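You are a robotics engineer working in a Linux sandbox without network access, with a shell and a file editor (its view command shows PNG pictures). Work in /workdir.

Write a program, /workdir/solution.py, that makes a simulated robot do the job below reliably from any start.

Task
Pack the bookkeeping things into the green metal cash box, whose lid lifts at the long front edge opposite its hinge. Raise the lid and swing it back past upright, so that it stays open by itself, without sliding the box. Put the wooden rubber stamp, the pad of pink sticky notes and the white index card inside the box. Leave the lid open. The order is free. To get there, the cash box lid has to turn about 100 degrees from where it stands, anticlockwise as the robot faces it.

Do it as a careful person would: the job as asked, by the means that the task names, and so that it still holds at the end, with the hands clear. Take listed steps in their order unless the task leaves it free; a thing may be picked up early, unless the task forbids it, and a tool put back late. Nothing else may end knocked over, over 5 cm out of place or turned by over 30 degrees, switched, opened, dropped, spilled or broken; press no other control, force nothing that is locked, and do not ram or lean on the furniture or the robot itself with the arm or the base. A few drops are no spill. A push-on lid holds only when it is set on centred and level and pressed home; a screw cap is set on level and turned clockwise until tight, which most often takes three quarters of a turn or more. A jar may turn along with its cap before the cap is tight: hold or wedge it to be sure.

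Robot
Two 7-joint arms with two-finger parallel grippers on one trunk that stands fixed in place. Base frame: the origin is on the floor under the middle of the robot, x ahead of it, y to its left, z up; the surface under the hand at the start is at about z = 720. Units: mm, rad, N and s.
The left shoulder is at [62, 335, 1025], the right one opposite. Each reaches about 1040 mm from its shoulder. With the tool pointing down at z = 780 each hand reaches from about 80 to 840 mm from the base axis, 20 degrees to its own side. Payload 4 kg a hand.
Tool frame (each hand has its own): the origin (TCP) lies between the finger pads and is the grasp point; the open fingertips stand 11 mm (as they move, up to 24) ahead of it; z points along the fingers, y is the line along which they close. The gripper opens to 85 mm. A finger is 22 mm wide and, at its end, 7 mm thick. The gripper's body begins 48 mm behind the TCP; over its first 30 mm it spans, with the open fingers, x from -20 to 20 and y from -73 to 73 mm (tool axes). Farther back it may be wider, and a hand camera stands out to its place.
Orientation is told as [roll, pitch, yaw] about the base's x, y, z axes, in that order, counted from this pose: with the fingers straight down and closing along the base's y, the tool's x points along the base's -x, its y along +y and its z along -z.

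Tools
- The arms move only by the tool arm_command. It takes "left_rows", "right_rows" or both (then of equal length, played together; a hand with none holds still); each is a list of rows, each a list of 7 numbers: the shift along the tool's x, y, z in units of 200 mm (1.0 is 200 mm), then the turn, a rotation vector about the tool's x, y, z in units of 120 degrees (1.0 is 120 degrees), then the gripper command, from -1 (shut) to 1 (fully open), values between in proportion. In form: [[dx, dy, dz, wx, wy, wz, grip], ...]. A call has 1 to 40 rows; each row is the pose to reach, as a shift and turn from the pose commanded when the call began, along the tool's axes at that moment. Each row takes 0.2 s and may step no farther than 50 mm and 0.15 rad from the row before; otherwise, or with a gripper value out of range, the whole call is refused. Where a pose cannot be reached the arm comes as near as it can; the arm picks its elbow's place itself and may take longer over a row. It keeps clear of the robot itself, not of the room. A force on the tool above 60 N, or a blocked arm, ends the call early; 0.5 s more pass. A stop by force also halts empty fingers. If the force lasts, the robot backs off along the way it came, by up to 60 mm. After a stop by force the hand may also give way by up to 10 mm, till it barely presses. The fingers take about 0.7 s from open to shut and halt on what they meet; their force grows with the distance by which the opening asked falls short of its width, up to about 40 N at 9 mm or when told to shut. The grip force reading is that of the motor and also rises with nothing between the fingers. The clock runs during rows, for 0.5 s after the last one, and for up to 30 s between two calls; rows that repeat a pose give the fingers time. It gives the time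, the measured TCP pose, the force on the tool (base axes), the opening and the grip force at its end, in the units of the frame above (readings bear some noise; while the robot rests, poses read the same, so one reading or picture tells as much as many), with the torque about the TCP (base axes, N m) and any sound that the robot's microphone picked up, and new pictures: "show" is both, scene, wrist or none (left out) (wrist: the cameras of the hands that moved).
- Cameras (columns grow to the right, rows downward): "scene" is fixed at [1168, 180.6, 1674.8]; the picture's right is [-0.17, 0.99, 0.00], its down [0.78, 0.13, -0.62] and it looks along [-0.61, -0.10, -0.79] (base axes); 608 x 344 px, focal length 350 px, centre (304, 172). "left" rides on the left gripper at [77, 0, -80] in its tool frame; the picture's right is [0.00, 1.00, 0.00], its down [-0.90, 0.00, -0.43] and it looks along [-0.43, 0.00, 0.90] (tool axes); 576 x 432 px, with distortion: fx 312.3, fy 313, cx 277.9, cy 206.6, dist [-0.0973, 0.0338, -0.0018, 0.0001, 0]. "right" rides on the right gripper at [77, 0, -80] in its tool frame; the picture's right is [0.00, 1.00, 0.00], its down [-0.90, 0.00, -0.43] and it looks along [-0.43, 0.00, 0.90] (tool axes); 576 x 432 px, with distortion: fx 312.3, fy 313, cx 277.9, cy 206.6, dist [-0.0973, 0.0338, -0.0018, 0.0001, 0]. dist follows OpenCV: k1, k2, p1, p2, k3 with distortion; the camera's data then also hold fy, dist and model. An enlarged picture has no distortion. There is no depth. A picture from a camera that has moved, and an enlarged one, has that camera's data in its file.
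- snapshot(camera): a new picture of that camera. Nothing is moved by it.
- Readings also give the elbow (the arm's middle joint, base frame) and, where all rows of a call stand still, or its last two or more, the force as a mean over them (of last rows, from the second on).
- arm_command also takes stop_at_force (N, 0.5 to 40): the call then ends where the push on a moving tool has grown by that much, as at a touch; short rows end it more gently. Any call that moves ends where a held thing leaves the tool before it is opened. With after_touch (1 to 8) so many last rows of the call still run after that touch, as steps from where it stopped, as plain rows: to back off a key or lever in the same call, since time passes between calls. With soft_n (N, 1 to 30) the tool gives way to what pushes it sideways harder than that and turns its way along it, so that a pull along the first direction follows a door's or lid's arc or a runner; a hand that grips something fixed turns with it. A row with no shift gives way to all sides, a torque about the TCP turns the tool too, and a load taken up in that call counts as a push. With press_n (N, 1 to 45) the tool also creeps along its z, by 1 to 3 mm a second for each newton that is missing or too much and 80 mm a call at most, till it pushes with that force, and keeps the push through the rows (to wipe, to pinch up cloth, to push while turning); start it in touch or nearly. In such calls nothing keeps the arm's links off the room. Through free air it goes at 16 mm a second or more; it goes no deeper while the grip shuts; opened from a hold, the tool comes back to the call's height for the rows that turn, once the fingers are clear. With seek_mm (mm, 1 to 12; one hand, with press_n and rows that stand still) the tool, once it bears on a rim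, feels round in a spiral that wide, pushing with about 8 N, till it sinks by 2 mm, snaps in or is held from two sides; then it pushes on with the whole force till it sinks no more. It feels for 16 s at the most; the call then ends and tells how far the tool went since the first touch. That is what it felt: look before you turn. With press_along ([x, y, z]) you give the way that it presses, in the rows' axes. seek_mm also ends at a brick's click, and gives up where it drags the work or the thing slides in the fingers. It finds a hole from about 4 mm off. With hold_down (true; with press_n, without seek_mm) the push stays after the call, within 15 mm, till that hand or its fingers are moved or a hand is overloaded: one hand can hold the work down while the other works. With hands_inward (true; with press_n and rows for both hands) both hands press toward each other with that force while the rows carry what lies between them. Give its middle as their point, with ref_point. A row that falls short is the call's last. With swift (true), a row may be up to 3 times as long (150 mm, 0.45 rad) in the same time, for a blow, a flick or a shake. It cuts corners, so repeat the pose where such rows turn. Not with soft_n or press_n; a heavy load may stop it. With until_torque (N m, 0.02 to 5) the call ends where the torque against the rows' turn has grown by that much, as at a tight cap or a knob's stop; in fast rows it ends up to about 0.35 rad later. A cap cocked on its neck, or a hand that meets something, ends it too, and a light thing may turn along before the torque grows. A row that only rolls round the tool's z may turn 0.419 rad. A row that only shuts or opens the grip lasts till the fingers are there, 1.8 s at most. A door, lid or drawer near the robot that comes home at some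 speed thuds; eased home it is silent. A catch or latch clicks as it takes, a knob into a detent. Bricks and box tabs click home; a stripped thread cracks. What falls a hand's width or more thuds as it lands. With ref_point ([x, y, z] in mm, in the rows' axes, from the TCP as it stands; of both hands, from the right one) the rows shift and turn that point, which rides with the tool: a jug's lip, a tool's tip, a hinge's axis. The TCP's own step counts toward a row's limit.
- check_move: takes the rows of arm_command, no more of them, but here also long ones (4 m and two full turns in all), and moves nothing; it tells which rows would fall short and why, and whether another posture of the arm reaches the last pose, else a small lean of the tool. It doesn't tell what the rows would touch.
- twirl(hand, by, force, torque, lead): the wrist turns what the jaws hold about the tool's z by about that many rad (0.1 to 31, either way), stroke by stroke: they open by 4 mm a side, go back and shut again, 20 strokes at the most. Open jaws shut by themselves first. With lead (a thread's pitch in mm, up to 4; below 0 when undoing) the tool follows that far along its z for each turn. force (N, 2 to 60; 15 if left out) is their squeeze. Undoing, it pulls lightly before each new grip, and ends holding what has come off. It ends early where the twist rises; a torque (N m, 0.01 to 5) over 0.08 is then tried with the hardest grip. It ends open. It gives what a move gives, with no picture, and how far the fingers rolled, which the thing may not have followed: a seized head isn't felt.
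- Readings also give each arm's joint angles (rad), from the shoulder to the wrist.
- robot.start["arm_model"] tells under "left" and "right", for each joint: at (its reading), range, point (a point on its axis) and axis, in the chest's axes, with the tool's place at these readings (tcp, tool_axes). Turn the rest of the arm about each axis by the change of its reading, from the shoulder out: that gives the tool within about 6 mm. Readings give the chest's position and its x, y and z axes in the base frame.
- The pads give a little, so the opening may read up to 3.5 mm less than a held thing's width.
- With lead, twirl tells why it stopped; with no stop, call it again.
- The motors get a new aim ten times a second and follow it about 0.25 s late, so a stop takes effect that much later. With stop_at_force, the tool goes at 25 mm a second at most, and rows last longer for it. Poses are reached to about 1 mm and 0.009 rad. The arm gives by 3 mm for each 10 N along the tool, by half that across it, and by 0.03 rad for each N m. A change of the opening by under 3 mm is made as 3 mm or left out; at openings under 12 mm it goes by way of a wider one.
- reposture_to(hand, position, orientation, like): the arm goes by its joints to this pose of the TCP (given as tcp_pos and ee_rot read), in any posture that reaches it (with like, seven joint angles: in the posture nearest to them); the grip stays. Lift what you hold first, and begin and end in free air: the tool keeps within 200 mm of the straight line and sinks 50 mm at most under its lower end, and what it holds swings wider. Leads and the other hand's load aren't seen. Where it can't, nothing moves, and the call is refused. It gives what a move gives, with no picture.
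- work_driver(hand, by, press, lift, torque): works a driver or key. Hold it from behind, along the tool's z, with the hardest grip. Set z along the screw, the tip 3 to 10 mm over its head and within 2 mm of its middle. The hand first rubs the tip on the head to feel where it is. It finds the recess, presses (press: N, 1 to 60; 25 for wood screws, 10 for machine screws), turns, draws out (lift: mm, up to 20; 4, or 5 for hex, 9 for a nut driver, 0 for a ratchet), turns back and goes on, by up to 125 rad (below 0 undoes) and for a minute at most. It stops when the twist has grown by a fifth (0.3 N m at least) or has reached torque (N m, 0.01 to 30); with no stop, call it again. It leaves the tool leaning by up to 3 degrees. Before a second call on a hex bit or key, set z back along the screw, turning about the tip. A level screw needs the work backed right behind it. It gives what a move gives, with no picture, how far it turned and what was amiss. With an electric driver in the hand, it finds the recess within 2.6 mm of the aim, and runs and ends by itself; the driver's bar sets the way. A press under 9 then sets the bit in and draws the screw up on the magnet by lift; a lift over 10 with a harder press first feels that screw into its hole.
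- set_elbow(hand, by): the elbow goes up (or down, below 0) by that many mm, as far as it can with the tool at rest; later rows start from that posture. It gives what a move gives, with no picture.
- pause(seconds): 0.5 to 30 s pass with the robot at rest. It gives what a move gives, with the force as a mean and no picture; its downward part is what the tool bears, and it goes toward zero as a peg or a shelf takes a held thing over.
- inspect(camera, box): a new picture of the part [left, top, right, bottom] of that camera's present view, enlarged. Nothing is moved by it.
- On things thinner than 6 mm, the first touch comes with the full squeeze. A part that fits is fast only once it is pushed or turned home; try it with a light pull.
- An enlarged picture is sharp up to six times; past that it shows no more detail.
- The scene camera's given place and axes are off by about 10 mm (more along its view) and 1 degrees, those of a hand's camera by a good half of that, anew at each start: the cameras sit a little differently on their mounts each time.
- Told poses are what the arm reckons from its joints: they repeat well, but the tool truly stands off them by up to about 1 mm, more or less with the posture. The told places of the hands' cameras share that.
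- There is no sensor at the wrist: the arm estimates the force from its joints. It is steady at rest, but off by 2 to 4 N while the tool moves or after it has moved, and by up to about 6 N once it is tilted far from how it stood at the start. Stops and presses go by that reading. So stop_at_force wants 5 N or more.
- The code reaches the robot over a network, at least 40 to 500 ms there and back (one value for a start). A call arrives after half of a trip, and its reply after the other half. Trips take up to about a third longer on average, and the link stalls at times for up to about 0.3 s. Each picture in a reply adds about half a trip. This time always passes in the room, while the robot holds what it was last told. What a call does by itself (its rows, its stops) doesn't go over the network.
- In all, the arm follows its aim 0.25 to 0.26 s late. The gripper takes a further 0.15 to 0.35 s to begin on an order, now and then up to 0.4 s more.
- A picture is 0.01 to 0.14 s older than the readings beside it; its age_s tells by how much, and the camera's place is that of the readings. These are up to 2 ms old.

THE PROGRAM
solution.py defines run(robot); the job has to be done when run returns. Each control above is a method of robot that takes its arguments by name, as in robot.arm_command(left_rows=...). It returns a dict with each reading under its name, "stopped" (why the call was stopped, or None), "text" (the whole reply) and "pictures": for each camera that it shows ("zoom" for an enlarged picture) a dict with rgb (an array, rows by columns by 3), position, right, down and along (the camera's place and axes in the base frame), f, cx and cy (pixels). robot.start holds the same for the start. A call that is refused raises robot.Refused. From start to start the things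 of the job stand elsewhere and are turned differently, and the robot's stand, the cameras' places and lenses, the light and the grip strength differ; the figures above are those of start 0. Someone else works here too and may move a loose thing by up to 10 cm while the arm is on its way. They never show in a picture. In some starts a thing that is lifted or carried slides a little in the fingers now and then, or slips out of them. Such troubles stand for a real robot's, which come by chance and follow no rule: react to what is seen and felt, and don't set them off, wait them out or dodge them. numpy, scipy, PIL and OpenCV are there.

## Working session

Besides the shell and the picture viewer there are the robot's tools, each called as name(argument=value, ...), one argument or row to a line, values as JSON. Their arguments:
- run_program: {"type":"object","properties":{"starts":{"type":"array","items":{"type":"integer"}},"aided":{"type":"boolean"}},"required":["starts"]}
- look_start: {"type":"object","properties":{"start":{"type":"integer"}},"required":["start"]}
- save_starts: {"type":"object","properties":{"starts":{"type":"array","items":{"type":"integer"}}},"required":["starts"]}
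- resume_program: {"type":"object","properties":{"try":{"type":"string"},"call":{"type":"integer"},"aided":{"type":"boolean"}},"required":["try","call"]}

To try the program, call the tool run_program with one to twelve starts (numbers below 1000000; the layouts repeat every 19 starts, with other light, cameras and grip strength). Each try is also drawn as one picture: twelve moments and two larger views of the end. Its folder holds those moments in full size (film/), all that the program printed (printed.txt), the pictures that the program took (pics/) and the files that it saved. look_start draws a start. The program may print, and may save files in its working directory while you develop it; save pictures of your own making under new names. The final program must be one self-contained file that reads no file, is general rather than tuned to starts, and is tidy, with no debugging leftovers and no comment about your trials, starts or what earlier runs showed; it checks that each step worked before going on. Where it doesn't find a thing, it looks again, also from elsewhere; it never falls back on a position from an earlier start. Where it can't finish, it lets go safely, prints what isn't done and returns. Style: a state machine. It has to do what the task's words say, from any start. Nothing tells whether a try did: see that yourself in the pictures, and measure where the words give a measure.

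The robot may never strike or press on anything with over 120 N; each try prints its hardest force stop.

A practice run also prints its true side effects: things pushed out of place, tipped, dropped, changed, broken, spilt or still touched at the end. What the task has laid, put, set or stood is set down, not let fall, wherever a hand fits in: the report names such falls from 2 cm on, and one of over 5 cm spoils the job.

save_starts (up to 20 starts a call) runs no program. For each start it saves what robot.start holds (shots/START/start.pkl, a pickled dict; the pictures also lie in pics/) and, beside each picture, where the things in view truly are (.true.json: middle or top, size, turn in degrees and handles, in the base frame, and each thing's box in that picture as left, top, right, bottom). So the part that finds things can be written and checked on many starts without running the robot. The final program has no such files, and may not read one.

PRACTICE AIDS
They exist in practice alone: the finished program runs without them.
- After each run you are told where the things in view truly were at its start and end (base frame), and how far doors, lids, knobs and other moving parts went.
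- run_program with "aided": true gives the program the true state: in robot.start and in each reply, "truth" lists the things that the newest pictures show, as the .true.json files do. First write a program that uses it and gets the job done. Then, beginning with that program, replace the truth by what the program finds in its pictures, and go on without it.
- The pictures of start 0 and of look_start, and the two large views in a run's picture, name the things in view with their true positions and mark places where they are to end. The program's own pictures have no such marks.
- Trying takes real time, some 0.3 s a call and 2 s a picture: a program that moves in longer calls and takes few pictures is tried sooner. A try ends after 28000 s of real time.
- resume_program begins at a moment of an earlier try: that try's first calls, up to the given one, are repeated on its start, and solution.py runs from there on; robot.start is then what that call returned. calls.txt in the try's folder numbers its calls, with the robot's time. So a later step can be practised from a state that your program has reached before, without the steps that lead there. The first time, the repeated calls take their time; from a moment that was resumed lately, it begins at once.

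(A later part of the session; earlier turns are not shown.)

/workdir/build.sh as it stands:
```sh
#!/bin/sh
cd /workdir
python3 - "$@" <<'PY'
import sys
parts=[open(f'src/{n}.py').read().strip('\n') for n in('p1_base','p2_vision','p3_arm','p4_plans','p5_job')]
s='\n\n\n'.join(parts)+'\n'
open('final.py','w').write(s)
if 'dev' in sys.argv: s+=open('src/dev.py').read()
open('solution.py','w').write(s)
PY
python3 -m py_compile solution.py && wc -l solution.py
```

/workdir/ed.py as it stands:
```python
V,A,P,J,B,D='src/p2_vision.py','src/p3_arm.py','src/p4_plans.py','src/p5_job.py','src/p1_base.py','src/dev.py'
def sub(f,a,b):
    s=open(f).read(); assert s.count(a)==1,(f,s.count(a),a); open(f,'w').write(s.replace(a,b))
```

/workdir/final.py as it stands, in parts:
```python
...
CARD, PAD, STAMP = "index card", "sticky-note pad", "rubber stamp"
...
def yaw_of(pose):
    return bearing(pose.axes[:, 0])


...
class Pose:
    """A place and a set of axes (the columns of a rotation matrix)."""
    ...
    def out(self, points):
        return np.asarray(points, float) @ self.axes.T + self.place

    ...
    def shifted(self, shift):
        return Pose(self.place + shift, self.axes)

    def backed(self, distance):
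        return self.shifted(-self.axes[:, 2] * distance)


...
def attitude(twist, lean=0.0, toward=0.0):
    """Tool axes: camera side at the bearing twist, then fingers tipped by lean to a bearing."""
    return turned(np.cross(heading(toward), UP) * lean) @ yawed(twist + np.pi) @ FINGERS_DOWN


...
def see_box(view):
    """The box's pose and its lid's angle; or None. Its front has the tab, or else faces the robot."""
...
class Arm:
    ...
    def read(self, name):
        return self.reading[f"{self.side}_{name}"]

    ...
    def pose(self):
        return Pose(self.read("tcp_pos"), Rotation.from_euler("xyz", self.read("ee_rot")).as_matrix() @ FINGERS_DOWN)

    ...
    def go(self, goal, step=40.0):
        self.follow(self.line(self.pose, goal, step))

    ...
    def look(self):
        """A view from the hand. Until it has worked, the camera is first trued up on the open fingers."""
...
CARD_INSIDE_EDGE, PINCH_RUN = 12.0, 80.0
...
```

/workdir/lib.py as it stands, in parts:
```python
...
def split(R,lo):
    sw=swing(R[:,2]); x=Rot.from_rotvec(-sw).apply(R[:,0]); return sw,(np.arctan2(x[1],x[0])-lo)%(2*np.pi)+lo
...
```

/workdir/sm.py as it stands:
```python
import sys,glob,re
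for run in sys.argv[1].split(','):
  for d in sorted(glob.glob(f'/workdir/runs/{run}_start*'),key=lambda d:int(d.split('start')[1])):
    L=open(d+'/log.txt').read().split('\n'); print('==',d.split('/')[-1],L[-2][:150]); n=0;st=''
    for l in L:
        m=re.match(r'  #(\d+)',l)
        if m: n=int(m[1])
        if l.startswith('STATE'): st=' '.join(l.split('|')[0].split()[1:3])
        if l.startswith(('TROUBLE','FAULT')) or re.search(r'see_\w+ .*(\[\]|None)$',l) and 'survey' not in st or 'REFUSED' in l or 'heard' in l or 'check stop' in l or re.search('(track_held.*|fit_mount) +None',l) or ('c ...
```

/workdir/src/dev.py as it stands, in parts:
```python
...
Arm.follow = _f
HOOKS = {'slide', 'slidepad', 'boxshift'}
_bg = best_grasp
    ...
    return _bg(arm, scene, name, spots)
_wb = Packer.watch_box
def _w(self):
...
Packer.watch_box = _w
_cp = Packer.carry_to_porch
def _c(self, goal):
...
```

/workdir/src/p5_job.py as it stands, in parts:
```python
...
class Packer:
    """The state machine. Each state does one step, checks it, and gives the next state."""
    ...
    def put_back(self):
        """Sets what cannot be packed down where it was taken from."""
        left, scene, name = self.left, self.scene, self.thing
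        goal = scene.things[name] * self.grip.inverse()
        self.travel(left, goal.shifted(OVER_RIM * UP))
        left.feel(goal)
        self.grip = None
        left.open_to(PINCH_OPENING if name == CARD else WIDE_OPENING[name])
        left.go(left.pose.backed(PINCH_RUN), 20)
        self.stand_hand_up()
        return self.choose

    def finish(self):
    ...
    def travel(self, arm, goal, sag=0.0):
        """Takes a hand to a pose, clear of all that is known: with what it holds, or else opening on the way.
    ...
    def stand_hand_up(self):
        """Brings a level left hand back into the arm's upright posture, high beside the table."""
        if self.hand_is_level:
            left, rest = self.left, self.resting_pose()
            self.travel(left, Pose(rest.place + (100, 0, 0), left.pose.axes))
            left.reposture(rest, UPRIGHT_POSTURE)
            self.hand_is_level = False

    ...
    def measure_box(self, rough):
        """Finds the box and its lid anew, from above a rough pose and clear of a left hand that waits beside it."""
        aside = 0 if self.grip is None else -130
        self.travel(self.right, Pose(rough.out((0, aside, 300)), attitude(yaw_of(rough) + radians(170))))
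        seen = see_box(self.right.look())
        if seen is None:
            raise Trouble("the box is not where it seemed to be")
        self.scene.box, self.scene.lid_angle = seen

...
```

```bash
cd /workdir && python3 lg.py 041 92 0 700 q | cut -c1-220 | grep -n "no free way" | head -2;  python3 - <<'E'
import re
for s in (92,91):
    L=open(f'/workdir/runs/041_start{s}/log.txt').read().split('\n')
    i=next(i for i,l in enumerate(L) if 'no free way for the right' in l)
    j=max(k for k in range(i) if L[k].startswith('STATE'))
    for l in L[j:j+16]+['...']+L[i-1:i+8]: print(re.sub(r'\s+',' ',l)[:330])
    print()
E
```

```text
278:TROUBLE set_down there is no free way for the right hand
308:TROUBLE set_down there is no free way for the right hand
STATE set_down rubber stamp | box [ 484.6 -222.1 720. 44.8] 105.0 edge [664. 377.2 720. 134.9] {'sticky': array([ 484. , -194.1, 724. , 44.7]), 'index ': array([ 498. , -251.6, 724. , 125.8]), 'rubber': array([314.3, -81.4, 720. , -1.1])}
 carry rubber stamp len 63 z 57.0 57.0 53.0 inside 79.0 twist [-90. -44.] cpu 0.0
 #211 arm_ l n=7 t 328.6 [371.5, -108.0, 799.5] F [-1.1, 0.3, -0.1] w 31.2 22.8 q [1.11, 0.81, 0.28, 1.51, -0.27, 0.86, 0.03] 
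 #213 arm_ r n=3 t 330.0 [484.4, -536.8, 969.5] F [1.6, 0.2, -0.6] w 85.1 0.1 q [-1.34, 1.3, -1.11, 1.11, -0.11, 1.65, 1.87] 
 #214 snap right [('cash box l', [576.0, -131.0, 854.0], 105.0, None), ('rubber sta', [372.0, -108.0, 771.0], -135.0, 0), ('sticky not', [485.0, -195.0, 729.0], -45.0, 0), ('index card', [501.0, -251.0, 733.0], -57.0, 8), ('cash box', [484.0, -223.0, 746.0], -45.0, 0)]
 track_box (0.54, array([ 529.8, -261.3, 720. , 44.2]), 105.0)
 #215 check stop right hand would fall short: row 23 (row 23: joint 6, 7 at its end (1 is at the shoulder); short by 4.0 mm and 0.052 rad; another posture of the arm reaches the last pose)
 #216 check stop right hand would fall short: row 26, 27 (row 26: joint 6, 7 at its end (1 is at the shoulder); short by 5.0 mm and 0.07 rad; another posture of the arm reaches the last pose)
 #217 check stop right hand would fall short: row 26, 27, 28, 29, 30 (row 26: joint 6, 7 at its end (1 is at the shoulder); short by 4.0 mm and 0.087 rad; another posture of the arm reaches the last pose)
 #218 check stop right hand would fall short: row 26, 27, 28, 29, 30 (row 26: joint 6, 7 at its end (1 is at the shoulder); short by 5.0 mm and 0.087 rad; another posture of the arm reaches the last pose)
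 #219 check stop right hand would fall short: row 26, 27, 28, 29 (row 26: joint 6, 7 at its end (1 is at the shoulder); short by 6.0 mm and 0.087 rad; another posture of the arm reaches the last pose)
 #220 check stop right hand would fall short: row 26, 27, 28 (row 26: joint 6, 7 at its end (1 is at the shoulder); short by 7.0 mm and 0.105 rad; another posture of the arm reaches the last pose)
 #221 check stop right hand would fall short: row 27, 28, 29 (row 27: joint 6, 7 at its end (1 is at the shoulder); short by 10.0 mm and 0.122 rad; another posture of the arm reaches the last pose)
 #222 check stop right hand would fall short: row 27, 28, 29, 30, 31, 32 (row 27: joint 6, 7 at its end (1 is at the shoulder); short by 6.0 mm and 0.157 rad; another posture of the arm reaches the last pose)
 #223 check stop right hand would fall short: row 27, 28, 29, 30, 31, 32 (row 27: joint 6, 7 at its end (1 is at the shoulder); short by 7.0 mm and 0.157 rad; another posture of the arm reaches the last pose)
 #224 check stop right hand would fall short: row 27, 28, 29, 30, 31 (row 27: joint 6, 7 at its end (1 is at the shoulder); short by 8.0 mm and 0.157 rad; another posture of the arm reaches the last pose)
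...
 #234 check stop right hand would fall short: row 21 (row 21: joint 6, 7 at its end (1 is at the shoulder); short by 10.0 mm and 0.035 rad; another posture of the arm reaches the last pose)
TROUBLE set_down there is no free way for the right hand
STATE recover rubber stamp | box [ 534.6 -262.1 720. 44.8] 105.0 edge [664. 377.2 720. 134.9] {'sticky': array([ 484. , -194.1, 724. , 44.7]), 'index ': array([ 498. , -251.6, 724. , 125.8]), 'rubber': array([314.3, -81.4, 720. , -1.1])}
 #235 paus l n=0 t 344.9 [371.8, -107.8, 800.1] F [-1.1, 0.7, -0.7] w 31.2 22.6 q [1.11, 0.81, 0.28, 1.51, -0.27, 0.86, 0.03] 
 #236 arm_ l n=3 t 346.1 [371.5, -108.3, 830.3] F [-1.3, 0.0, -0.2] w 31.2 22.7 q [1.12, 0.76, 0.29, 1.48, -0.25, 0.93, 0.02] 
STATE set_down rubber stamp | box [ 534.6 -262.1 720. 44.8] 105.0 edge [664. 377.2 720. 134.9] {'sticky': array([ 484. , -194.1, 724. , 44.7]), 'index ': array([ 498. , -251.6, 724. , 125.8]), 'rubber': array([314.3, -81.4, 720. , -1.1])}
 carry rubber stamp len 54 z 83.0 83.0 53.0 inside 138.0 twist [ -44. -134.] cpu 0.0
 #238 arm_ l n=14 t 350.1 [406.4, -131.7, 799.7] F [-5.1, 1.8, 1.2] w 30.4 22.5 q [0.86, 0.89, -0.12, 1.31, 0.12, 0.96, 1.32] 
 #239 arm_ l n=1 t 350.9 [408.2, -134.1, 799.8] F [-4.8, 2.7, 0.7] w 30.4 22.7 q [0.86, 0.89, -0.12, 1.3, 0.12, 0.96, 1.33] 

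STATE set_down rubber stamp | box [ 556.1 -151.6 720. 44.5] 105.0 edge [648.1 360.8 720. 134.9] {'sticky': array([ 579. , -146.8, 724. , 44.8]), 'index ': array([ 584.8, -184. , 724. , 132.4]), 'rubber': array([456.6, 36.5, 720. , 75.6])}
 carry rubber stamp len 70 z 56.0 56.0 53.0 inside 94.0 twist [-45. -76.] cpu 0.0
 #182 arm_ l n=5 t 321.9 [437.5, -30.3, 800.4] F [1.0, -1.1, 0.6] w 31.0 38.5 q [0.8, 0.77, 0.08, 1.56, -0.08, 0.82, 0.63] 
 #184 arm_ r n=3 t 323.6 [555.1, -466.7, 970.1] F [-0.3, -1.5, 2.9] w 85.3 0.1 q [-1.16, 1.23, -0.98, 1.15, -0.28, 1.49, 1.92] 
 #185 snap right [('cash box l', [647.0, -60.0, 854.0], 105.0, None), ('rubber sta', [438.0, -30.0, 772.0], -135.0, 0), ('sticky not', [580.0, -147.0, 729.0], 135.0, 0), ('index card', [585.0, -181.0, 735.0], -48.0, 0), ('cash box', [555.0, -152.0, 746.0], -45.0, 0)]
 track_box (0.53, array([ 605.4, -202.7, 720. , 43.1]), 105.0)
 #186 check stop right hand would fall short: row 22, 23 (row 22: joint 7 at its end (1 is at the shoulder); short by 8.0 mm and 0.087 rad; another posture of the arm reaches the last pose)
 #187 check stop right hand would fall short: row 24, 25, 26 (row 24: joint 6, 7 at its end (1 is at the shoulder); short by 7.0 mm and 0.087 rad; another posture of the arm reaches the last pose)
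 #188 check stop right hand would fall short: row 26, 27, 28, 29, 30 (row 26: joint 6, 7 at its end (1 is at the shoulder); short by 6.0 mm and 0.122 rad; another posture of the arm reaches the last pose)
 #189 check stop right hand would fall short: row 26, 27, 28, 29, 30 (row 26: joint 6, 7 at its end (1 is at the shoulder); short by 8.0 mm and 0.14 rad; another posture of the arm reaches the last pose)
 #190 check stop right hand would fall short: row 25, 26, 27, 28, 29 (row 25: joint 6, 7 at its end (1 is at the shoulder); short by 5.0 mm and 0.07 rad; another posture of the arm reaches the last pose)
 #191 check stop right hand would fall short: row 25, 26, 27, 28 (row 25: joint 6, 7 at its end (1 is at the shoulder); short by 7.0 mm and 0.087 rad; another posture of the arm reaches the last pose)
 #192 check stop right hand would fall short: row 25, 26, 27, 28 (row 25: joint 6, 7 at its end (1 is at the shoulder); short by 12.0 mm and 0.14 rad; another posture of the arm reaches the last pose)
 #193 check stop right hand would fall short: row 26, 27, 28, 29, 30, 31, 32 (row 26: joint 6, 7 at its end (1 is at the shoulder); short by 4.0 mm and 0.07 rad; another posture of the arm reaches the last pose)
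 #194 check stop right hand would fall short: row 26, 27, 28, 29, 30 (row 26: joint 6, 7 at its end (1 is at the shoulder); short by 7.0 mm and 0.105 rad; another posture of the arm reaches the last pose)
 #195 check stop right hand would fall short: row 26, 27, 28, 29, 30, 31, 32, 33 (row 26: joint 6, 7 at its end (1 is at the shoulder); short by 4.0 mm and 0.105 rad; another posture of the arm reaches the last pose)
...
 #205 check stop right hand would fall short: row 9, 10, 11, 12, 13, 14, 15, 16, 17, 18, 19, 33, 34 (row 9: the arm would meet the other arm; short by 58.0 mm and 0.0 rad; another posture of the arm reaches the last pose)
TROUBLE set_down there is no free way for the right hand
STATE recover rubber stamp | box [ 606.1 -191.6 720. 44.5] 105.0 edge [648.1 360.8 720. 134.9] {'sticky': array([ 579. , -146.8, 724. , 44.8]), 'index ': array([ 584.8, -184. , 724. , 132.4]), 'rubber': array([456.6, 36.5, 720. , 75.6])}
 #206 paus l n=0 t 342.2 [437.5, -30.4, 800.4] F [1.3, -0.3, 0.8] w 31.3 39.2 q [0.81, 0.77, 0.08, 1.56, -0.08, 0.82, 0.62] 
 #207 arm_ l n=3 t 343.6 [437.4, -30.6, 829.7] F [0.9, -0.8, -0.4] w 31.3 38.6 q [0.81, 0.73, 0.08, 1.54, -0.07, 0.88, 0.62] 
STATE set_down rubber stamp | box [ 606.1 -191.6 720. 44.5] 105.0 edge [648.1 360.8 720. 134.9] {'sticky': array([ 579. , -146.8, 724. , 44.8]), 'index ': array([ 584.8, -184. , 724. , 132.4]), 'rubber': array([456.6, 36.5, 720. , 75.6])}
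TROUBLE set_down there is no room to set the rubber stamp down
STATE recover rubber stamp | box [ 606.1 -191.6 720. 44.5] 105.0 edge [648.1 360.8 720. 134.9] {'sticky': array([ 579. , -146.8, 724. , 44.8]), 'index ': array([ 584.8, -184. , 724. , 132.4]), 'rubber': array([456.6, 36.5, 720. , 75.6])}
 #208 paus l n=0 t 345.6 [437.3, -30.5, 830.3] F [2.1, 0.1, -1.6] w 30.2 38.8 q [0.81, 0.72, 0.08, 1.53, -0.07, 0.89, 0.62] 
```

```bash
cd /workdir && python3 - <<'E'
from ed import *
sub(J,'''        aside = 0 if self.grip is None else -130
        self.travel(self.right, Pose(rough.out((0, aside, 300)), attitude(yaw_of(rough) + radians(170))))
        seen = see_box(self.right.look())
''','''        right, place = self.right, rough.out((0, 0 if self.grip is None else -100, 300))
        for twist in (right.twist(right.pose), yaw_of(rough) + radians(170)):
            self.travel(right, Pose(place, attitude(twist)))
        seen = see_box(right.look())
''')
sub(J,'''        left.go(left.pose.backed(PINCH_RUN), 20)
        self.stand_hand_up()
        return self.choose
''','''        left.go(left.pose.backed(PINCH_RUN), 20)
        return self.recover
''')
s=open(D).read()
a=s.index('_wb = Packer.watch_box'); b=s.index('_cp = Packer')
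s=s[:a]+'''_sd = Packer.set_down
def set_down(self):
    if 'boxshift' in HOOKS and self.thing == STAMP and not self.parking: HOOKS.discard('boxshift'); self.scene.box = self.scene.box.shifted((-20, 50, 0))
    return _sd(self)
Packer.set_down = set_down
_lc = Packer.lay_card
def lay_card(self):
    if 'boxshiftcard' in HOOKS: HOOKS.discard('boxshiftcard'); self.scene.box = self.scene.box.shifted((-20, 40, 0))
    return _lc(self)
Packer.lay_card = lay_card
'''+s[b:]
open(D,'w').write(s)
sub(D,"HOOKS = {'slide', 'slidepad', 'boxshift'}","HOOKS = {'slide', 'boxshiftcard', 'boxshift'}")
E
./build.sh dev; python3 lg.py 041 91 50 130 s | grep -A28 "carry pad" | head -60 | cut -c1-200
```

```text
1824 solution.py
 carry pad len 426 z 22.0 102.0 21.0 inside 42.0 twist [-3 -136.] cpu 6.1
 #53 snap right  T:pad [382,26,739],135,0
 track_box (0.98,[552.3,-147.5,720,43.6],105.0)
 #59 snap left  T:pad [381,26,736],135,1
 track_held pad [-0.6 -0.4 4.2 0.6]
 #60 arm_ l n=1 stop_at [381,26.8,748.5] F [1.2,0.3,1.8] w 76.0 39.3
 #61 arm_ l n=11 stop_at [381.6,25.8,741.3] F [0.3,-1.4,2.4] w 76.0 38.8 stopped in row 7 (left hand): the force on the tool changed by as much as was asked; the commanded pose now lies on the rows li
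STATE check pad 
 #66 snap left  T:pad [382,26,725],134,0
 see_solid pad [(0.97,[381.3,25.7,720,44.3],1.0)]
STATE locate pad 
 #67 snap left 
 see_solid pad [(0.97,[381.4,25.8,720,44.4],1.0)]
STATE grasp pad 
 #70 snap left 
 see_solid pad [(0.98,[382.3,25.9,720,44.3],1.0)]
 #73 snap left 
 see_solid pad [(0.97,[381.7,25.7,720,44.3],1.0)]
 #76 arm_ l n=8 stop_at [381.1,26.1,736.1] F [-1.2,0.5,0.4] w 85.0 0.0
 #78 snap left  T:pad [381,26,725],134,0
 track_held pad [-0.2 -0 1.6 0.8]
STATE set_down pad 
 carry pad len 1 z 21.0 21.0 21.0 inside 48.0 twist [-136 -136.] cpu 0.0
 #82 snap right  T:pad [381,27,741],134,0
 track_box (0.98,[552.8,-147.6,720,43.8],105.0)
 #83 snap left 
 track_held pad [0.3 -0.4 -0.9 0.1]
 carry pad len 340 z 21.0 76.0 36.0 inside 48.0 twist [-136 -136.] cpu 0.9
 #86 arm_ l n=4 stop_at [556.6,-123.4,752.5] F [2.1,1.4,-0.5] w 64.8 1.3 stopped in row 4 (left hand): the held thing left the tool
TROUBLE set_down the pad has slipped out
STATE recover pad 
 #92 snap right  T:pad [580,-147,729],135,0
 track_box (0.99,[553.7,-149.2,720,44.4],105.0)
STATE check pad 
 #96 snap left 
 see_solid pad [(0.97,[579,-146.8,724,44.8],1.0)]
STATE locate card 
 #97 snap scene 
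 see_sheet card [(1,[788,245.1,720,162 ],1.0)]
 #101 snap left 
 see_sheet card [(1,[775.5,233.8,720,163.2],1.0)]
 see_table_edge None
STATE slide_card card 
 #104 snap left 
 see_sheet card [(1,[776,234.1,720,163.3],1.0)]
 #107 arm_ l n=13 stop_at [795.4,220,747.6] F [-0.4,1.3,1.2] w 15.8 0.1 stopped in row 9 (left hand): the force on the tool changed by as much as was asked; the commanded pose now lies on the rows lin
 #112 snap left  T:card [701,308,721],-15,0
 see_sheet card [(0.99,[700.2,307.5,720,164.9],1.0),(0.67,[674.2,314.6,720,164.8],1.0)]
 see_table_edge [648 360.2 720 134.8]
 #115 snap left 
 see_sheet card [(0.99,[701,307.5,720,164.9],1.0),(0.66,[672.1,315.2,720,164.9],1.0)]
 #118 arm_ l n=12 stop_at [720.1,294.2,747.4] F [0.3,0.3,4.5] w 15.8 0.1 stopped in row 8 (left hand): the force on the tool changed by as much as was asked; the commanded pose now lies on the rows li
 #123 snap left  T:card [661,349,721],-14,0
 see_sheet card [(1,[659.8,348.1,720,166 ],1.0),(0.62,[641.3,378.9,720,75.8],1.0)]
 see_table_edge [647.7 360.2 720 134.9]
 #126 snap left 
```

run_program(
  starts=[89,90,91,92],
  aided=true,
)

```text
start 89: the program ran to its end; ended at 471 s after 331 calls; force stops 0; side effects: index card was let fall 2 cm into its place; picture: runs/042_start89/film.png
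truly, at the start (base frame, mm): cash box lid middle [518.0, -189.0, 796.0], turned to -0.0 degrees (shut 0.0, open 105.0); rubber stamp middle [597.0, 167.0, 759.0], turned 125.0 degrees; sticky notes middle [535.0, 82.0, 725.0], turned -60.0 degrees; index card middle [725.0, 401.0, 721.0], turned 47.0 degrees; cash box middle [520.0, -187.0, 746.0], turned -45.0 degrees
truly, at the end (base frame, mm): cash box lid middle [612.0, -96.0, 854.0], turned to 105.0 degrees (shut 0.0, open 105.0); rubber stamp middle [443.0, -166.0, 763.0], turned 135.0 degrees; cash box top [520.0, -187.0, 724.0], turned -45.0 degrees; sticky notes middle [519.0, -158.0, 729.0], turned -135.0 degrees; index card middle [569.0, -240.0, 725.0], turned 44.0 degrees; cash box middle [520.0, -187.0, 746.0], turned -45.0 degrees
truly, parts that move: cash box lid turns from 0 (shut) to 105 (open) degrees: -0 at the start, -0 to 105 on the way, 105 at the end
set_down: stopped in row 9 (left hand): the held thing left the tool; the commanded pose is now the measured one
set_down: stopped in row 10 (left hand): the held thing left the tool; the commanded pose is now the measured one
grasp: stopped in row 3 (left hand): the held thing left the tool; the commanded pose is now the measured one
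pinch_card: the fingers missed the card
lay_card: the box has moved
set_down: the box has moved
The lid is open and all three things are in the box.

start 90: the program ran to its end; ended at 429 s after 267 calls; force stops 0; side effects: none; picture: runs/042_start90/film.png
truly, at the start (base frame, mm): cash box lid middle [483.0, -224.0, 796.0], turned to -0.0 degrees (shut 0.0, open 105.0); rubber stamp middle [557.0, 201.0, 759.0], turned -130.0 degrees; sticky notes middle [578.0, -4.0, 725.0], turned -18.0 degrees; index card middle [726.0, 355.0, 721.0], turned -172.0 degrees; cash box middle [484.0, -223.0, 746.0], turned -45.0 degrees
truly, at the end (base frame, mm): cash box lid middle [576.0, -131.0, 854.0], turned to 105.0 degrees (shut 0.0, open 105.0); rubber stamp middle [403.0, -205.0, 763.0], turned -45.0 degrees; cash box top [484.0, -223.0, 724.0], turned -45.0 degrees; sticky notes middle [485.0, -194.0, 729.0], turned -136.0 degrees; index card middle [521.0, -266.0, 729.0], turned -142.0 degrees; cash box middle [484.0, -223.0, 746.0], turned -45.0 degrees
truly, parts that move: cash box lid turns from 0 (shut) to 105 (open) degrees: -0 at the start, -0 to 105 on the way, 105 at the end
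grasp: the sticky-note pad is not where it was
lay_card: the box has moved
set_down: the box has moved
The lid is open and all three things are in the box.

start 91: the program ran to its end; ended at 426 s after 246 calls; force stops 0; side effects: none; picture: runs/042_start91/film.png
truly, at the start (base frame, mm): cash box lid middle [553.0, -154.0, 796.0], turned to -0.0 degrees (shut 0.0, open 105.0); rubber stamp middle [457.0, 37.0, 759.0], turned -104.0 degrees; sticky notes middle [565.0, 220.0, 725.0], turned -93.0 degrees; index card middle [776.0, 235.0, 721.0], turned -17.0 degrees
truly, at the end (base frame, mm): cash box lid middle [647.0, -60.0, 854.0], turned to 105.0 degrees (shut 0.0, open 105.0); rubber stamp middle [479.0, -131.0, 763.0], turned -45.0 degrees; cash box top [555.0, -152.0, 724.0], turned -45.0 degrees; sticky notes middle [556.0, -123.0, 729.0], turned 134.0 degrees; index card middle [590.0, -185.0, 732.0], turned -47.0 degrees; cash box middle [555.0, -152.0, 746.0], turned -45.0 degrees
truly, parts that move: cash box lid turns from 0 (shut) to 105 (open) degrees: -0 at the start, -0 to 105 on the way, 105 at the end
set_down: stopped in row 26 (left hand): the held thing left the tool; the commanded pose is now the measured one
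lay_card: the box has moved
set_down: the box has moved
The lid is open and all three things are in the box.

start 92: the program ran to its end; ended at 377 s after 235 calls; force stops 0; side effects: none; picture: runs/042_start92/film.png
truly, at the start (base frame, mm): cash box lid middle [483.0, -224.0, 796.0], turned to -0.0 degrees (shut 0.0, open 105.0); rubber stamp middle [535.0, -47.0, 759.0], turned -173.0 degrees; sticky notes middle [577.0, 71.0, 725.0], turned 58.0 degrees; index card middle [728.0, 315.0, 721.0], turned -82.0 degrees; cash box middle [484.0, -223.0, 746.0], turned -45.0 degrees
truly, at the end (base frame, mm): cash box lid middle [576.0, -131.0, 854.0], turned to 105.0 degrees (shut 0.0, open 105.0); rubber stamp middle [400.0, -207.0, 763.0], turned 135.0 degrees; cash box top [484.0, -223.0, 724.0], turned -45.0 degrees; sticky notes middle [484.0, -192.0, 729.0], turned -45.0 degrees; index card middle [512.0, -245.0, 733.0], turned -57.0 degrees; cash box middle [484.0, -223.0, 746.0], turned -45.0 degrees
truly, parts that move: cash box lid turns from 0 (shut) to 105 (open) degrees: -0 at the start, -0 to 105 on the way, 105 at the end
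lay_card: the box has moved
set_down: the box has moved
The lid is open and all three things are in the box.
```

```bash
cd /workdir && ls && wc -l src/*.py && cat build.sh && grep -n "HOOKS" src/dev.py | head
```

```text
__pycache__
ba.py
build.sh
cal.pkl
cam.py
e1.py
e2.py
e3.py
e4.py
e5.py
e6.py
e7.py
e8.py
ed.py
evp.py
final.py
fm.py
kin.py
lg.py
lg.sh
lib.py
m.py
mont.py
off.py
pics
pm.py
runs
rv.py
shots
sm.py
solution.py
src
src_bak1
src_bak2
start0
t1.py
t10.py
t11.py
t12.py
t13.py
t14.py
t15.py
t16.py
t17.py
t18.py
t19.py
t2.py
t20.py
t21.py
t22.py
t23.py
t24.py
t25.py
t26.py
t27.py
t28.py
t29.py
t3.py
t30.py
t31.py
t32.py
t33.py
t34.py
t35.py
t36.py
t37.py
t38.py
t4.py
t5.py
t6.py
t7.py
t8.py
t9.py
tr.py
tv.py
view
  124 src/dev.py
  186 src/p1_base.py
  461 src/p2_vision.py
  253 src/p3_arm.py
  252 src/p4_plans.py
  544 src/p5_job.py
 1820 total
#!/bin/sh
cd /workdir
python3 - "$@" <<'PY'
import sys
parts=[open(f'src/{n}.py').read().strip('\n') for n in('p1_base','p2_vision','p3_arm','p4_plans','p5_job')]
s='\n\n\n'.join(parts)+'\n'
open('final.py','w').write(s)
if 'dev' in sys.argv: s+=open('src/dev.py').read()
open('solution.py','w').write(s)
PY
python3 -m py_compile solution.py && wc -l solution.py
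83:HOOKS = {'slide', 'boxshiftcard', 'boxshift'}
86:    if name == PAD and 'nograsp' in HOOKS: HOOKS.discard('nograsp'); return None
90:    if 'boxshift' in HOOKS and self.thing == STAMP and not self.parking: HOOKS.discard('boxshift'); self.scene.box = self.scene.box.shifted((-20, 50, 0))
95:    if 'boxshiftcard' in HOOKS: HOOKS.discard('boxshiftcard'); self.scene.box = self.scene.box.shifted((-20, 40, 0))
101:    if 'slide' in HOOKS and self.thing == STAMP:
102:        HOOKS.discard('slide'); self.left.open_to(36); self.left.open_to(0)
103:    if 'slidepad' in HOOKS and self.thing == PAD:
104:        HOOKS.discard('slidepad'); p = self.left.pose; self.left.go(p.shifted(-15.5 * UP), 4); self.left.open_to(85); self.left.go(p.shifted(-10 * UP), 4); self.left.open_to(0); self.left.go(p, 4)
108:    if 'boxshift2' in HOOKS: HOOKS.discard('boxshift2'); self.scene.box = self.scene.box.shifted((-20, 55, 0))
```

```bash
cd /workdir && python3 sm.py 42 c; ls runs | tail -8
```

```text
041_start89
041_start90
041_start91
041_start92
042_start89
042_start90
042_start91
042_start92
```

```bash
cd /workdir && cat src/p1_base.py src/p3_arm.py
```

```text
"""Opens the green cash box and packs the index card, the sticky notes and the stamp into it.

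The right hand lifts the lid by its tab and then watches the box; the left hand packs.
Lengths are in mm, angles in rad, places in the base frame unless said otherwise.
"""
import itertools
from collections import Counter
from copy import copy
from dataclasses import dataclass, field, replace
from functools import cache, cached_property

import cv2
import numpy as np
from numpy import radians
from scipy.ndimage import map_coordinates
from scipy.spatial.transform import Rotation

TABLE = 720.0
UP = np.array([0.0, 0.0, 1.0])
FINGERS_DOWN = np.diag([-1.0, 1.0, -1.0])
OPEN = 85.0
CARD, PAD, STAMP = "index card", "sticky-note pad", "rubber stamp"


# ---------------------------------------------------------------- geometry

def unit(vector):
    return np.asarray(vector, float) / np.linalg.norm(vector)


def level(vector):
    return np.asarray(vector, float) * (1, 1, 0)


def at_height(point, z):
    return np.array([point[0], point[1], z], float)


def heading(angle):
    return np.array([np.cos(angle), np.sin(angle), 0.0])


def bearing(vector):
    return np.arctan2(vector[1], vector[0])


def yaw_of(pose):
    return bearing(pose.axes[:, 0])


def wrapped(angle, period=2 * np.pi):
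    return (angle + period / 2) % period - period / 2


def turned(rotation_vector):
    return Rotation.from_rotvec(rotation_vector).as_matrix()


def turn_of(matrix):
    return Rotation.from_matrix(matrix).as_rotvec()


def yawed(angle):
    c, s = np.cos(angle), np.sin(angle)
    return np.array([[c, -s, 0], [s, c, 0], [0, 0, 1.0]])


class Pose:
    """A place and a set of axes (the columns of a rotation matrix)."""

    def __init__(self, place, axes):
        self.place = np.asarray(place, float)
        self.axes = axes

    def __mul__(self, other):
        return Pose(self.out(other.place), self.axes @ other.axes)

    def inverse(self):
        return Pose(-self.place @ self.axes, self.axes.T)

    def out(self, points):
        return np.asarray(points, float) @ self.axes.T + self.place

    def into(self, points):
        return (points - self.place) @ self.axes

    def shifted(self, shift):
        return Pose(self.place + shift, self.axes)

    def backed(self, distance):
        return self.shifted(-self.axes[:, 2] * distance)


def angle_between(first, second):
    return np.linalg.norm(turn_of(first.axes.T @ second.axes))


def attitude(twist, lean=0.0, toward=0.0):
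    """Tool axes: camera side at the bearing twist, then fingers tipped by lean to a bearing."""
    return turned(np.cross(heading(toward), UP) * lean) @ yawed(twist + np.pi) @ FINGERS_DOWN


def swing_and_twist(axes, lowest_twist):
    normal = np.cross(-UP, axes[:, 2])
    size = np.linalg.norm(normal)
    swing = normal / max(size, 1e-9) * np.arctan2(size, -axes[2, 2])
    twist = bearing(turned(-swing) @ axes[:, 0])
    return swing, (twist - lowest_twist) % (2 * np.pi) + lowest_twist


def corners(xs, ys, zs):
    return np.array(list(itertools.product(xs, ys, zs)), float)


def ring(half_x, half_y, radius, z, steps=4):
    """Points round a level rectangle with rounded corners."""
    points = []
    for quarter, (sx, sy) in enumerate([(1, 1), (-1, 1), (-1, -1), (1, -1)]):
        middle = np.array([sx * (half_x - radius), sy * (half_y - radius), z])
        points += [middle + radius * heading((quarter + k / steps) * np.pi / 2) for k in range(steps + 1)]
    return np.array(points)


def discs(profile):
    return np.array([radius * heading(k * np.pi / 10) + z * UP for radius, z in profile for k in range(20)])


# ---------------------------------------------------------------- shapes

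# Each shape is a list of convex parts; its origin is the middle of its underside.
CARD_HALF = np.array([63.5, 38.0])
PAD_HALF, PAD_HEIGHT = 38.0, 10.0
KNOB_RADIUS, KNOB_HEIGHT = 15.5, 62.0
SHAPES = {
    CARD: [corners((-CARD_HALF[0], CARD_HALF[0]), (-CARD_HALF[1], CARD_HALF[1]), (1.5,))],
    PAD: [corners((-PAD_HALF, PAD_HALF), (-PAD_HALF, PAD_HALF), (0, PAD_HEIGHT))],
    STAMP: [np.vstack([ring(30, 13.5, 2, 4, 1), ring(30, 13.5, 2, 18, 1)]),
            discs([(7, 18), (7, 38)]),
            discs([(7, 36)] + [(KNOB_RADIUS * np.cos(a), KNOB_HEIGHT + KNOB_RADIUS * np.sin(a))
                               for a in radians(np.arange(-30, 90, 18))])],
}
# The stamp stands, lies on a long side of its block, or lies on an end of it.
RESTS = {
    CARD: [Pose((0, 0, 0), np.eye(3))],
    PAD: [Pose((0, 0, 0), np.eye(3))],
    STAMP: [Pose((0, 0, 0), np.eye(3)),
            Pose((0, 39, 14.5), turned([radians(89), 0, 0])),
            Pose((-39, 0, 33.5), turned([0, radians(108), 0]))],
}

# The box: x runs from its front to its hinge, y along the hinge to the left.
BOX_HALF = np.array([84.0, 125.0])
BOX_FLOOR, BOX_RIM = 4.0, 53.0
HINGE = np.array([85.6, 0.0, 54.0])
LID_OPEN = radians(105)
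BODY_SHAPE = [np.vstack([ring(76.5, 117.5, 8, 0), ring(83.5, 124, 8, BOX_RIM)])]
RIM_SHAPE = ring(*BOX_HALF - 3, 8, BOX_RIM)
LID_SHAPE = [np.vstack([ring(83.5, 124, 7, 54), ring(81, 122, 6, 76), ring(70, 112, 10, 83)]),
             corners((-90.5, -80), (-34, 34), (56, 64))]


def lid_pose(box, angle):
    axes = turned([0, angle, 0])
    return box * Pose(HINGE - axes @ HINGE, axes)


def box_shape(box, lid_angle):
    lid = lid_pose(box, lid_angle)
    return [box.out(part) for part in BODY_SHAPE] + [lid.out(part) for part in LID_SHAPE]


def fingertip(opening):
    """How far the fingertips stand ahead of the TCP; they ride on links 57 mm long."""
    return np.sqrt(57 ** 2 - (opening / 2 - 5) ** 2) - 31


def finger_shape(opening):
    tip, half = fingertip(opening), opening / 2
    parts = []
    for side in (-1, 1):
        parts.append(corners((-12, 12), (side * (half - 1), side * (half + 14)), (tip + 1, tip - 40)))
        parts.append(np.vstack([corners((-20, 20), (side * (half - 2), side * (half + 33)), (tip - 38,)),
                                corners((-20, 20), (0, side * 75), (-68,))]))
    return parts


# ---------------------------------------------------------------- moving

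WRIST_BACK, WRIST_REACH = 310.0, (270.0, 720.0)
LOWEST_TWIST = {"left": radians(-250), "right": radians(-110)}
TOUCH_FORCE = 7


class Trouble(Exception):
    """A step did not go as planned."""


class Arm:
    """One arm with its gripper and its camera."""

    def __init__(self, robot, side):
        self.robot, self.side, self.reading = robot, side, robot.start
        self.shoulder = np.add(robot.start["chest position"], robot.start["arm_model"][side]["point"][1])
        self.asked_opening = OPEN
        self.mount_error = None

    def read(self, name):
        return self.reading[f"{self.side}_{name}"]

    @property
    def pose(self):
        return Pose(self.read("tcp_pos"), Rotation.from_euler("xyz", self.read("ee_rot")).as_matrix() @ FINGERS_DOWN)

    def spare_reach(self, pose):
        distance = np.linalg.norm(pose.backed(WRIST_BACK).place - self.shoulder)
        return min(distance - WRIST_REACH[0], WRIST_REACH[1] - distance)

    def twist(self, pose):
        return swing_and_twist(pose.axes, LOWEST_TWIST[self.side])[1]

    def blend(self, start, goal, share):
        """A pose between two others, with the wrist turned the way round that it can go."""
        swings, twists = zip(*(swing_and_twist(pose.axes, LOWEST_TWIST[self.side]) for pose in (start, goal)))
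        place, swing, twist = (a + (b - a) * share for a, b in ((start.place, goal.place), swings, twists))
        return Pose(place, turned(swing) @ attitude(twist))

    def line(self, start, goal, step=40.0):
        quarters = [self.blend(start, goal, share) for share in np.linspace(0, 1, 5)]
        turn = sum(map(angle_between, quarters, quarters[1:]))
        count = int(max(np.linalg.norm(goal.place - start.place) / step, turn / 0.12)) + 1
        return [self.blend(start, goal, k / count) for k in range(1, count + 1)]

    def row(self, pose, opening):
        move = self.pose.inverse() * pose
        return np.r_[move.place / 200, turn_of(move.axes) / radians(120), 2 * opening / OPEN - 1].tolist()

    def reaches(self, poses):
        """Whether the robot expects the arm to get through poses from its present posture."""
        rows = np.array([self.row(pose, OPEN) for pose in poses[::-1][::len(poses) // 40 + 1][::-1]])
        for before, turn in zip(rows[:, 3:6], rows[1:, 3:6]):
            past_half_a_turn = np.linalg.norm(turn - before) > 1.5
            turn -= 3 * unit(turn) if past_half_a_turn else 0
        return "would fall short" not in self.robot.check_move(**{f"{self.side}_rows": rows.tolist()})["text"]

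    def play(self, poses, openings=None, **options):
        """Runs through poses, a row each. Gives the reason if the arm stopped on the way."""
        waiting = list(zip(poses, itertools.repeat(self.asked_opening) if openings is None else openings))
        while waiting:
            rows = []
            for pose, opening in waiting[:40]:
                if rows and angle_between(self.pose, pose) > 2.6:
                    break
                rows.append(self.row(pose, opening))
                self.asked_opening = opening
            self.reading = self.robot.arm_command(**{f"{self.side}_rows": rows}, **options)
            if self.reading["stopped"]:
                return self.reading["stopped"]
            waiting = waiting[len(rows):]
        return None

    def miss(self, goal):
        return max(np.linalg.norm(goal.place - self.pose.place), 150 * angle_between(self.pose, goal))

    def follow(self, poses, openings=None):
        """Moves through free air and makes sure of arriving."""
        stopped = self.play(poses, openings)
        if not stopped and 1.5 < self.miss(poses[-1]) < 25:
            stopped = self.play(self.line(self.pose, poses[-1]))
        if stopped:
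            raise Trouble(stopped)
        if self.miss(poses[-1]) > 5:
            raise Trouble(f"the {self.side} arm fell short")

    def go(self, goal, step=40.0):
        self.follow(self.line(self.pose, goal, step))

    def feel(self, goal, step=4.0):
        """Creeps toward a pose. Tells whether something stopped the hand."""
        return bool(self.play(self.line(self.pose, goal, step), stop_at_force=TOUCH_FORCE))

    def open_to(self, opening):
        self.play([self.pose] * 3, [opening] * 3)

    def reposture(self, goal, posture):
        orientation = Rotation.from_matrix(goal.axes @ FINGERS_DOWN).as_euler("xyz")
        self.reading = self.robot.reposture_to(hand=self.side, position=goal.place.tolist(),
                                               orientation=orientation.tolist(), like=list(posture))

    def unflip_shoulder(self):
        """Of the two shoulder postures that give a pose, takes the one with room to swing toward the box."""
        first, second, third, *others = self.read("joint angles")
        if abs(first) > np.pi / 2:
            self.reposture(self.pose, [wrapped(first + np.pi), -second, wrapped(third + np.pi), *others])

    def look(self):
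        """A view from the hand. Until it has worked, the camera is first trued up on the open fingers."""
        picture = self.robot.snapshot(camera=self.side)["pictures"][self.side]
        opening = self.read("opening")
        if self.mount_error is None and opening > OPEN - 1:
            self.mount_error = fit_mount(picture, opening)
        return View(picture, np.zeros(6) if self.mount_error is None else self.mount_error, opening)


# ---------------------------------------------------------------- keeping clear

WALL_BLOCKS = [corners((side * 76, side * 84), (-125, 125), (0, BOX_RIM)) for side in (-1, 1)] \
    + [corners((-84, 84), (side * 117, side * 125), (0, BOX_RIM)) for side in (-1, 1)]
LID_BLOCKS = [corners((-91, 84), (-125, 125), (54, 83)), corners((-6, 6), (-52, 52), (83, 100))]
LID_STAYS = radians(92)
# A way's margins: to what stands on the table, over the table, within the reach, and inside the table's edge.
WANTED_MARGINS, LEAST_MARGINS, MARGIN_COSTS = (13, 8, 0, 60), (4, 3, -15, 10), (40, 100, 40, 8)


def ranked(options):
    """Those of (cost, choice) that are possible, the cheapest first."""
    return sorted((option for option in options if option[0] < np.inf), key=lambda option: option[0])


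def hand_balls(opening):
    """The hand and its wrist as balls in the tool frame: rows of x, y, z and radius."""
    tip, half = fingertip(opening), opening / 2
    finger = [(x, half + 3.5, tip - back, 4) for x in (-7, 0, 7) for back in (4, 12)] \
        + [(x, half + 7, tip - back, 7) for x in (-5, 5) for back in (21, 32)] \
        + [(0, half + 16, tip - 52, 17), (0, half / 2 + 35, tip - 72, 19), (0, 54, -88, 20)]
    body = [(0, 0, -90, 40), (-33, 0, -100, 22), (82, 0, -90, 33), (55, 25, -190, 28), (55, -25, -190, 28)] \
        + [(0, 0, z, 47) for z in range(-130, -320, -45)]
    return np.vstack([finger, np.multiply(finger, (1, -1, 1, 1)), body])


def thing_balls(name, pose):
    """Points all over a thing at a pose, as balls without a size."""
    points = np.vstack([corners(*(np.linspace(low, high, 2 + int((high - low) / 12))
                                  for low, high in zip(part.min(0), part.max(0)))) for part in SHAPES[name]])
    return np.c_[pose.out(points), np.zeros(len(points))]


def middle_of(name, pose):
    points = np.vstack(SHAPES[name])
    return pose.out((points.min(0) + points.max(0)) / 2)


@dataclass
class Scene:
    """What has been seen of the box, the table's edge and the things."""
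    box: Pose = None
    lid_angle: float = 0.0
    edge: Pose = None
    things: dict = field(default_factory=dict)

    def without(self, name):
        return replace(self, things={other: pose for other, pose in self.things.items() if other != name})

    def in_box(self, point):
        return self.lid_angle > LID_STAYS and bool((np.abs(self.box.into(point)[:2]) < BOX_HALF - 12).all())

    def ground(self, point):
        """The height at which things rest at a place."""
        return TABLE + BOX_FLOOR * self.in_box(point)

    def holds(self, name):
        """Whether a thing was last seen in the box."""
        return name in self.things and self.in_box(middle_of(name, self.things[name]))

    def room(self, balls, poses=(Pose((0, 0, 0), np.eye(3)),)):
        """The least gap between balls, carried through poses, and whatever stands on the table."""
        blocks = [(pose, part) for name, pose in self.things.items() if name != CARD for part in SHAPES[name]]
        if self.box is not None:
            blocks += [(self.box, part) for part in WALL_BLOCKS]
            blocks += [(lid_pose(self.box, self.lid_angle), part) for part in LID_BLOCKS]
        centres = np.stack([pose.out(balls[:, :3]) for pose in poses])
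        least = np.inf
        for pose, part in blocks:
            local = pose.into(centres)
            gaps = np.maximum(part.min(0) - local, local - part.max(0))
            distances = np.linalg.norm(np.maximum(gaps, 0), axis=-1) + np.minimum(gaps.max(-1), 0)
            least = min(least, (distances - balls[:, 3]).min())
        return least

    def inside_edge(self, points):
        return -self.edge.into(points)[..., 0]

    def ways(self, start, goal):
        """(cost, places, shares of the hand's turn) of ways between two places.

        A way is straight, or hops over a wall and comes down right behind it, or runs level and round the lid's
        left end. On a level way the hand turns all along, or at one of the corners.
        """
        yield 0, [start, goal], [0, 1]
        for lift, share in itertools.product(range(10, 70, 5), np.arange(0.4, 1, 0.05)):
            top = max(start[2], goal[2]) + lift
            hop = [start, at_height(start, top), at_height(start + share * (goal - start), top), goal]
            yield 5 * lift - 40 * (1 - share), hop, [0, 0, 1, 1]
        bends = [[]]
        if self.box is not None:
            for aside, behind in itertools.product((195, 215, 240, 270), (215, 270)):
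                front, back = self.box.out([(20, aside, 0), (behind, aside, 0)])
                bends += [[back], [back, front], [front, back]]
            bends += [[self.box.out((x, y, 0))] for x in (-30, 20) for y in (140, 195, 240)]
        for lift, spots in itertools.product(range(0, 330, 20), bends):
            places = [at_height(place, max(start[2], goal[2]) + lift) for place in (start, *spots, goal)]
            covered = np.r_[0, np.cumsum(np.linalg.norm(np.diff(places, axis=0), axis=1) + 1)]
            cost = covered[-1] - np.linalg.norm(level(goal - start)) + 5 * lift
            yield cost, [start, *places, goal], [0, *covered / covered[-1], 1]
            for corner in range(1, len(places) + 1):
                yield (cost + 40, [start, *places[:corner], *places[corner - 1:], goal],
                       [0] * (corner + 1) + [1] * (len(places) - corner + 2))

    def free_ways(self, arm, goal, balls, load):
        """Row poses of the ways to a goal that are free, within reach, and keep a load over the table.

        The cheapest comes first. No margin is asked for that the two ends do not have.
        """
        def margins(poses):
            lowest = min((pose.out(balls[:, :3])[:, 2] - balls[:, 3]).min() for pose in poses)
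            inside = 100 if load is None else self.inside_edge(np.array([pose.out(load) for pose in poses])).min()
            return np.array([self.room(balls, poses), lowest - TABLE, min(map(arm.spare_reach, poses)), inside])

        def along(chain, step):
            return [pose for leg in zip(chain, chain[1:]) for pose in arm.line(*leg, step)]

        start, waiting = arm.pose, []
        wanted, least = np.minimum([WANTED_MARGINS, LEAST_MARGINS], margins([start, goal]) - 3)
        axes_at = cache(lambda share: arm.blend(start, goal, share).axes)
        for cost, places, shares in sorted(self.ways(start.place, goal.place), key=lambda way: way[0]):
            chain = [Pose(place, axes_at(share)) for place, share in zip(places, shares)]
            if all((margins(poses) >= least).all() for poses in (chain, along(chain, 100))):
                found = margins(along(chain, 12))
                if (found >= least).all():
                    waiting = ranked([*waiting, (cost + np.maximum(wanted - found, 0) @ MARGIN_COSTS, chain)])
            while waiting and waiting[0][0] <= cost:
                yield along(waiting.pop(0)[1], 30)
        yield from (along(chain, 30) for _, chain in waiting)

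    def route(self, arm, goal, balls, load=None):
        """A free way that the arm can follow. The load is a point in the tool frame."""
        for poses in itertools.islice(self.free_ways(arm, goal, balls, load), 0, 300, 15):
            if arm.reaches(poses):
                return poses
        raise Trouble(f"there is no free way for the {arm.side} hand")
```

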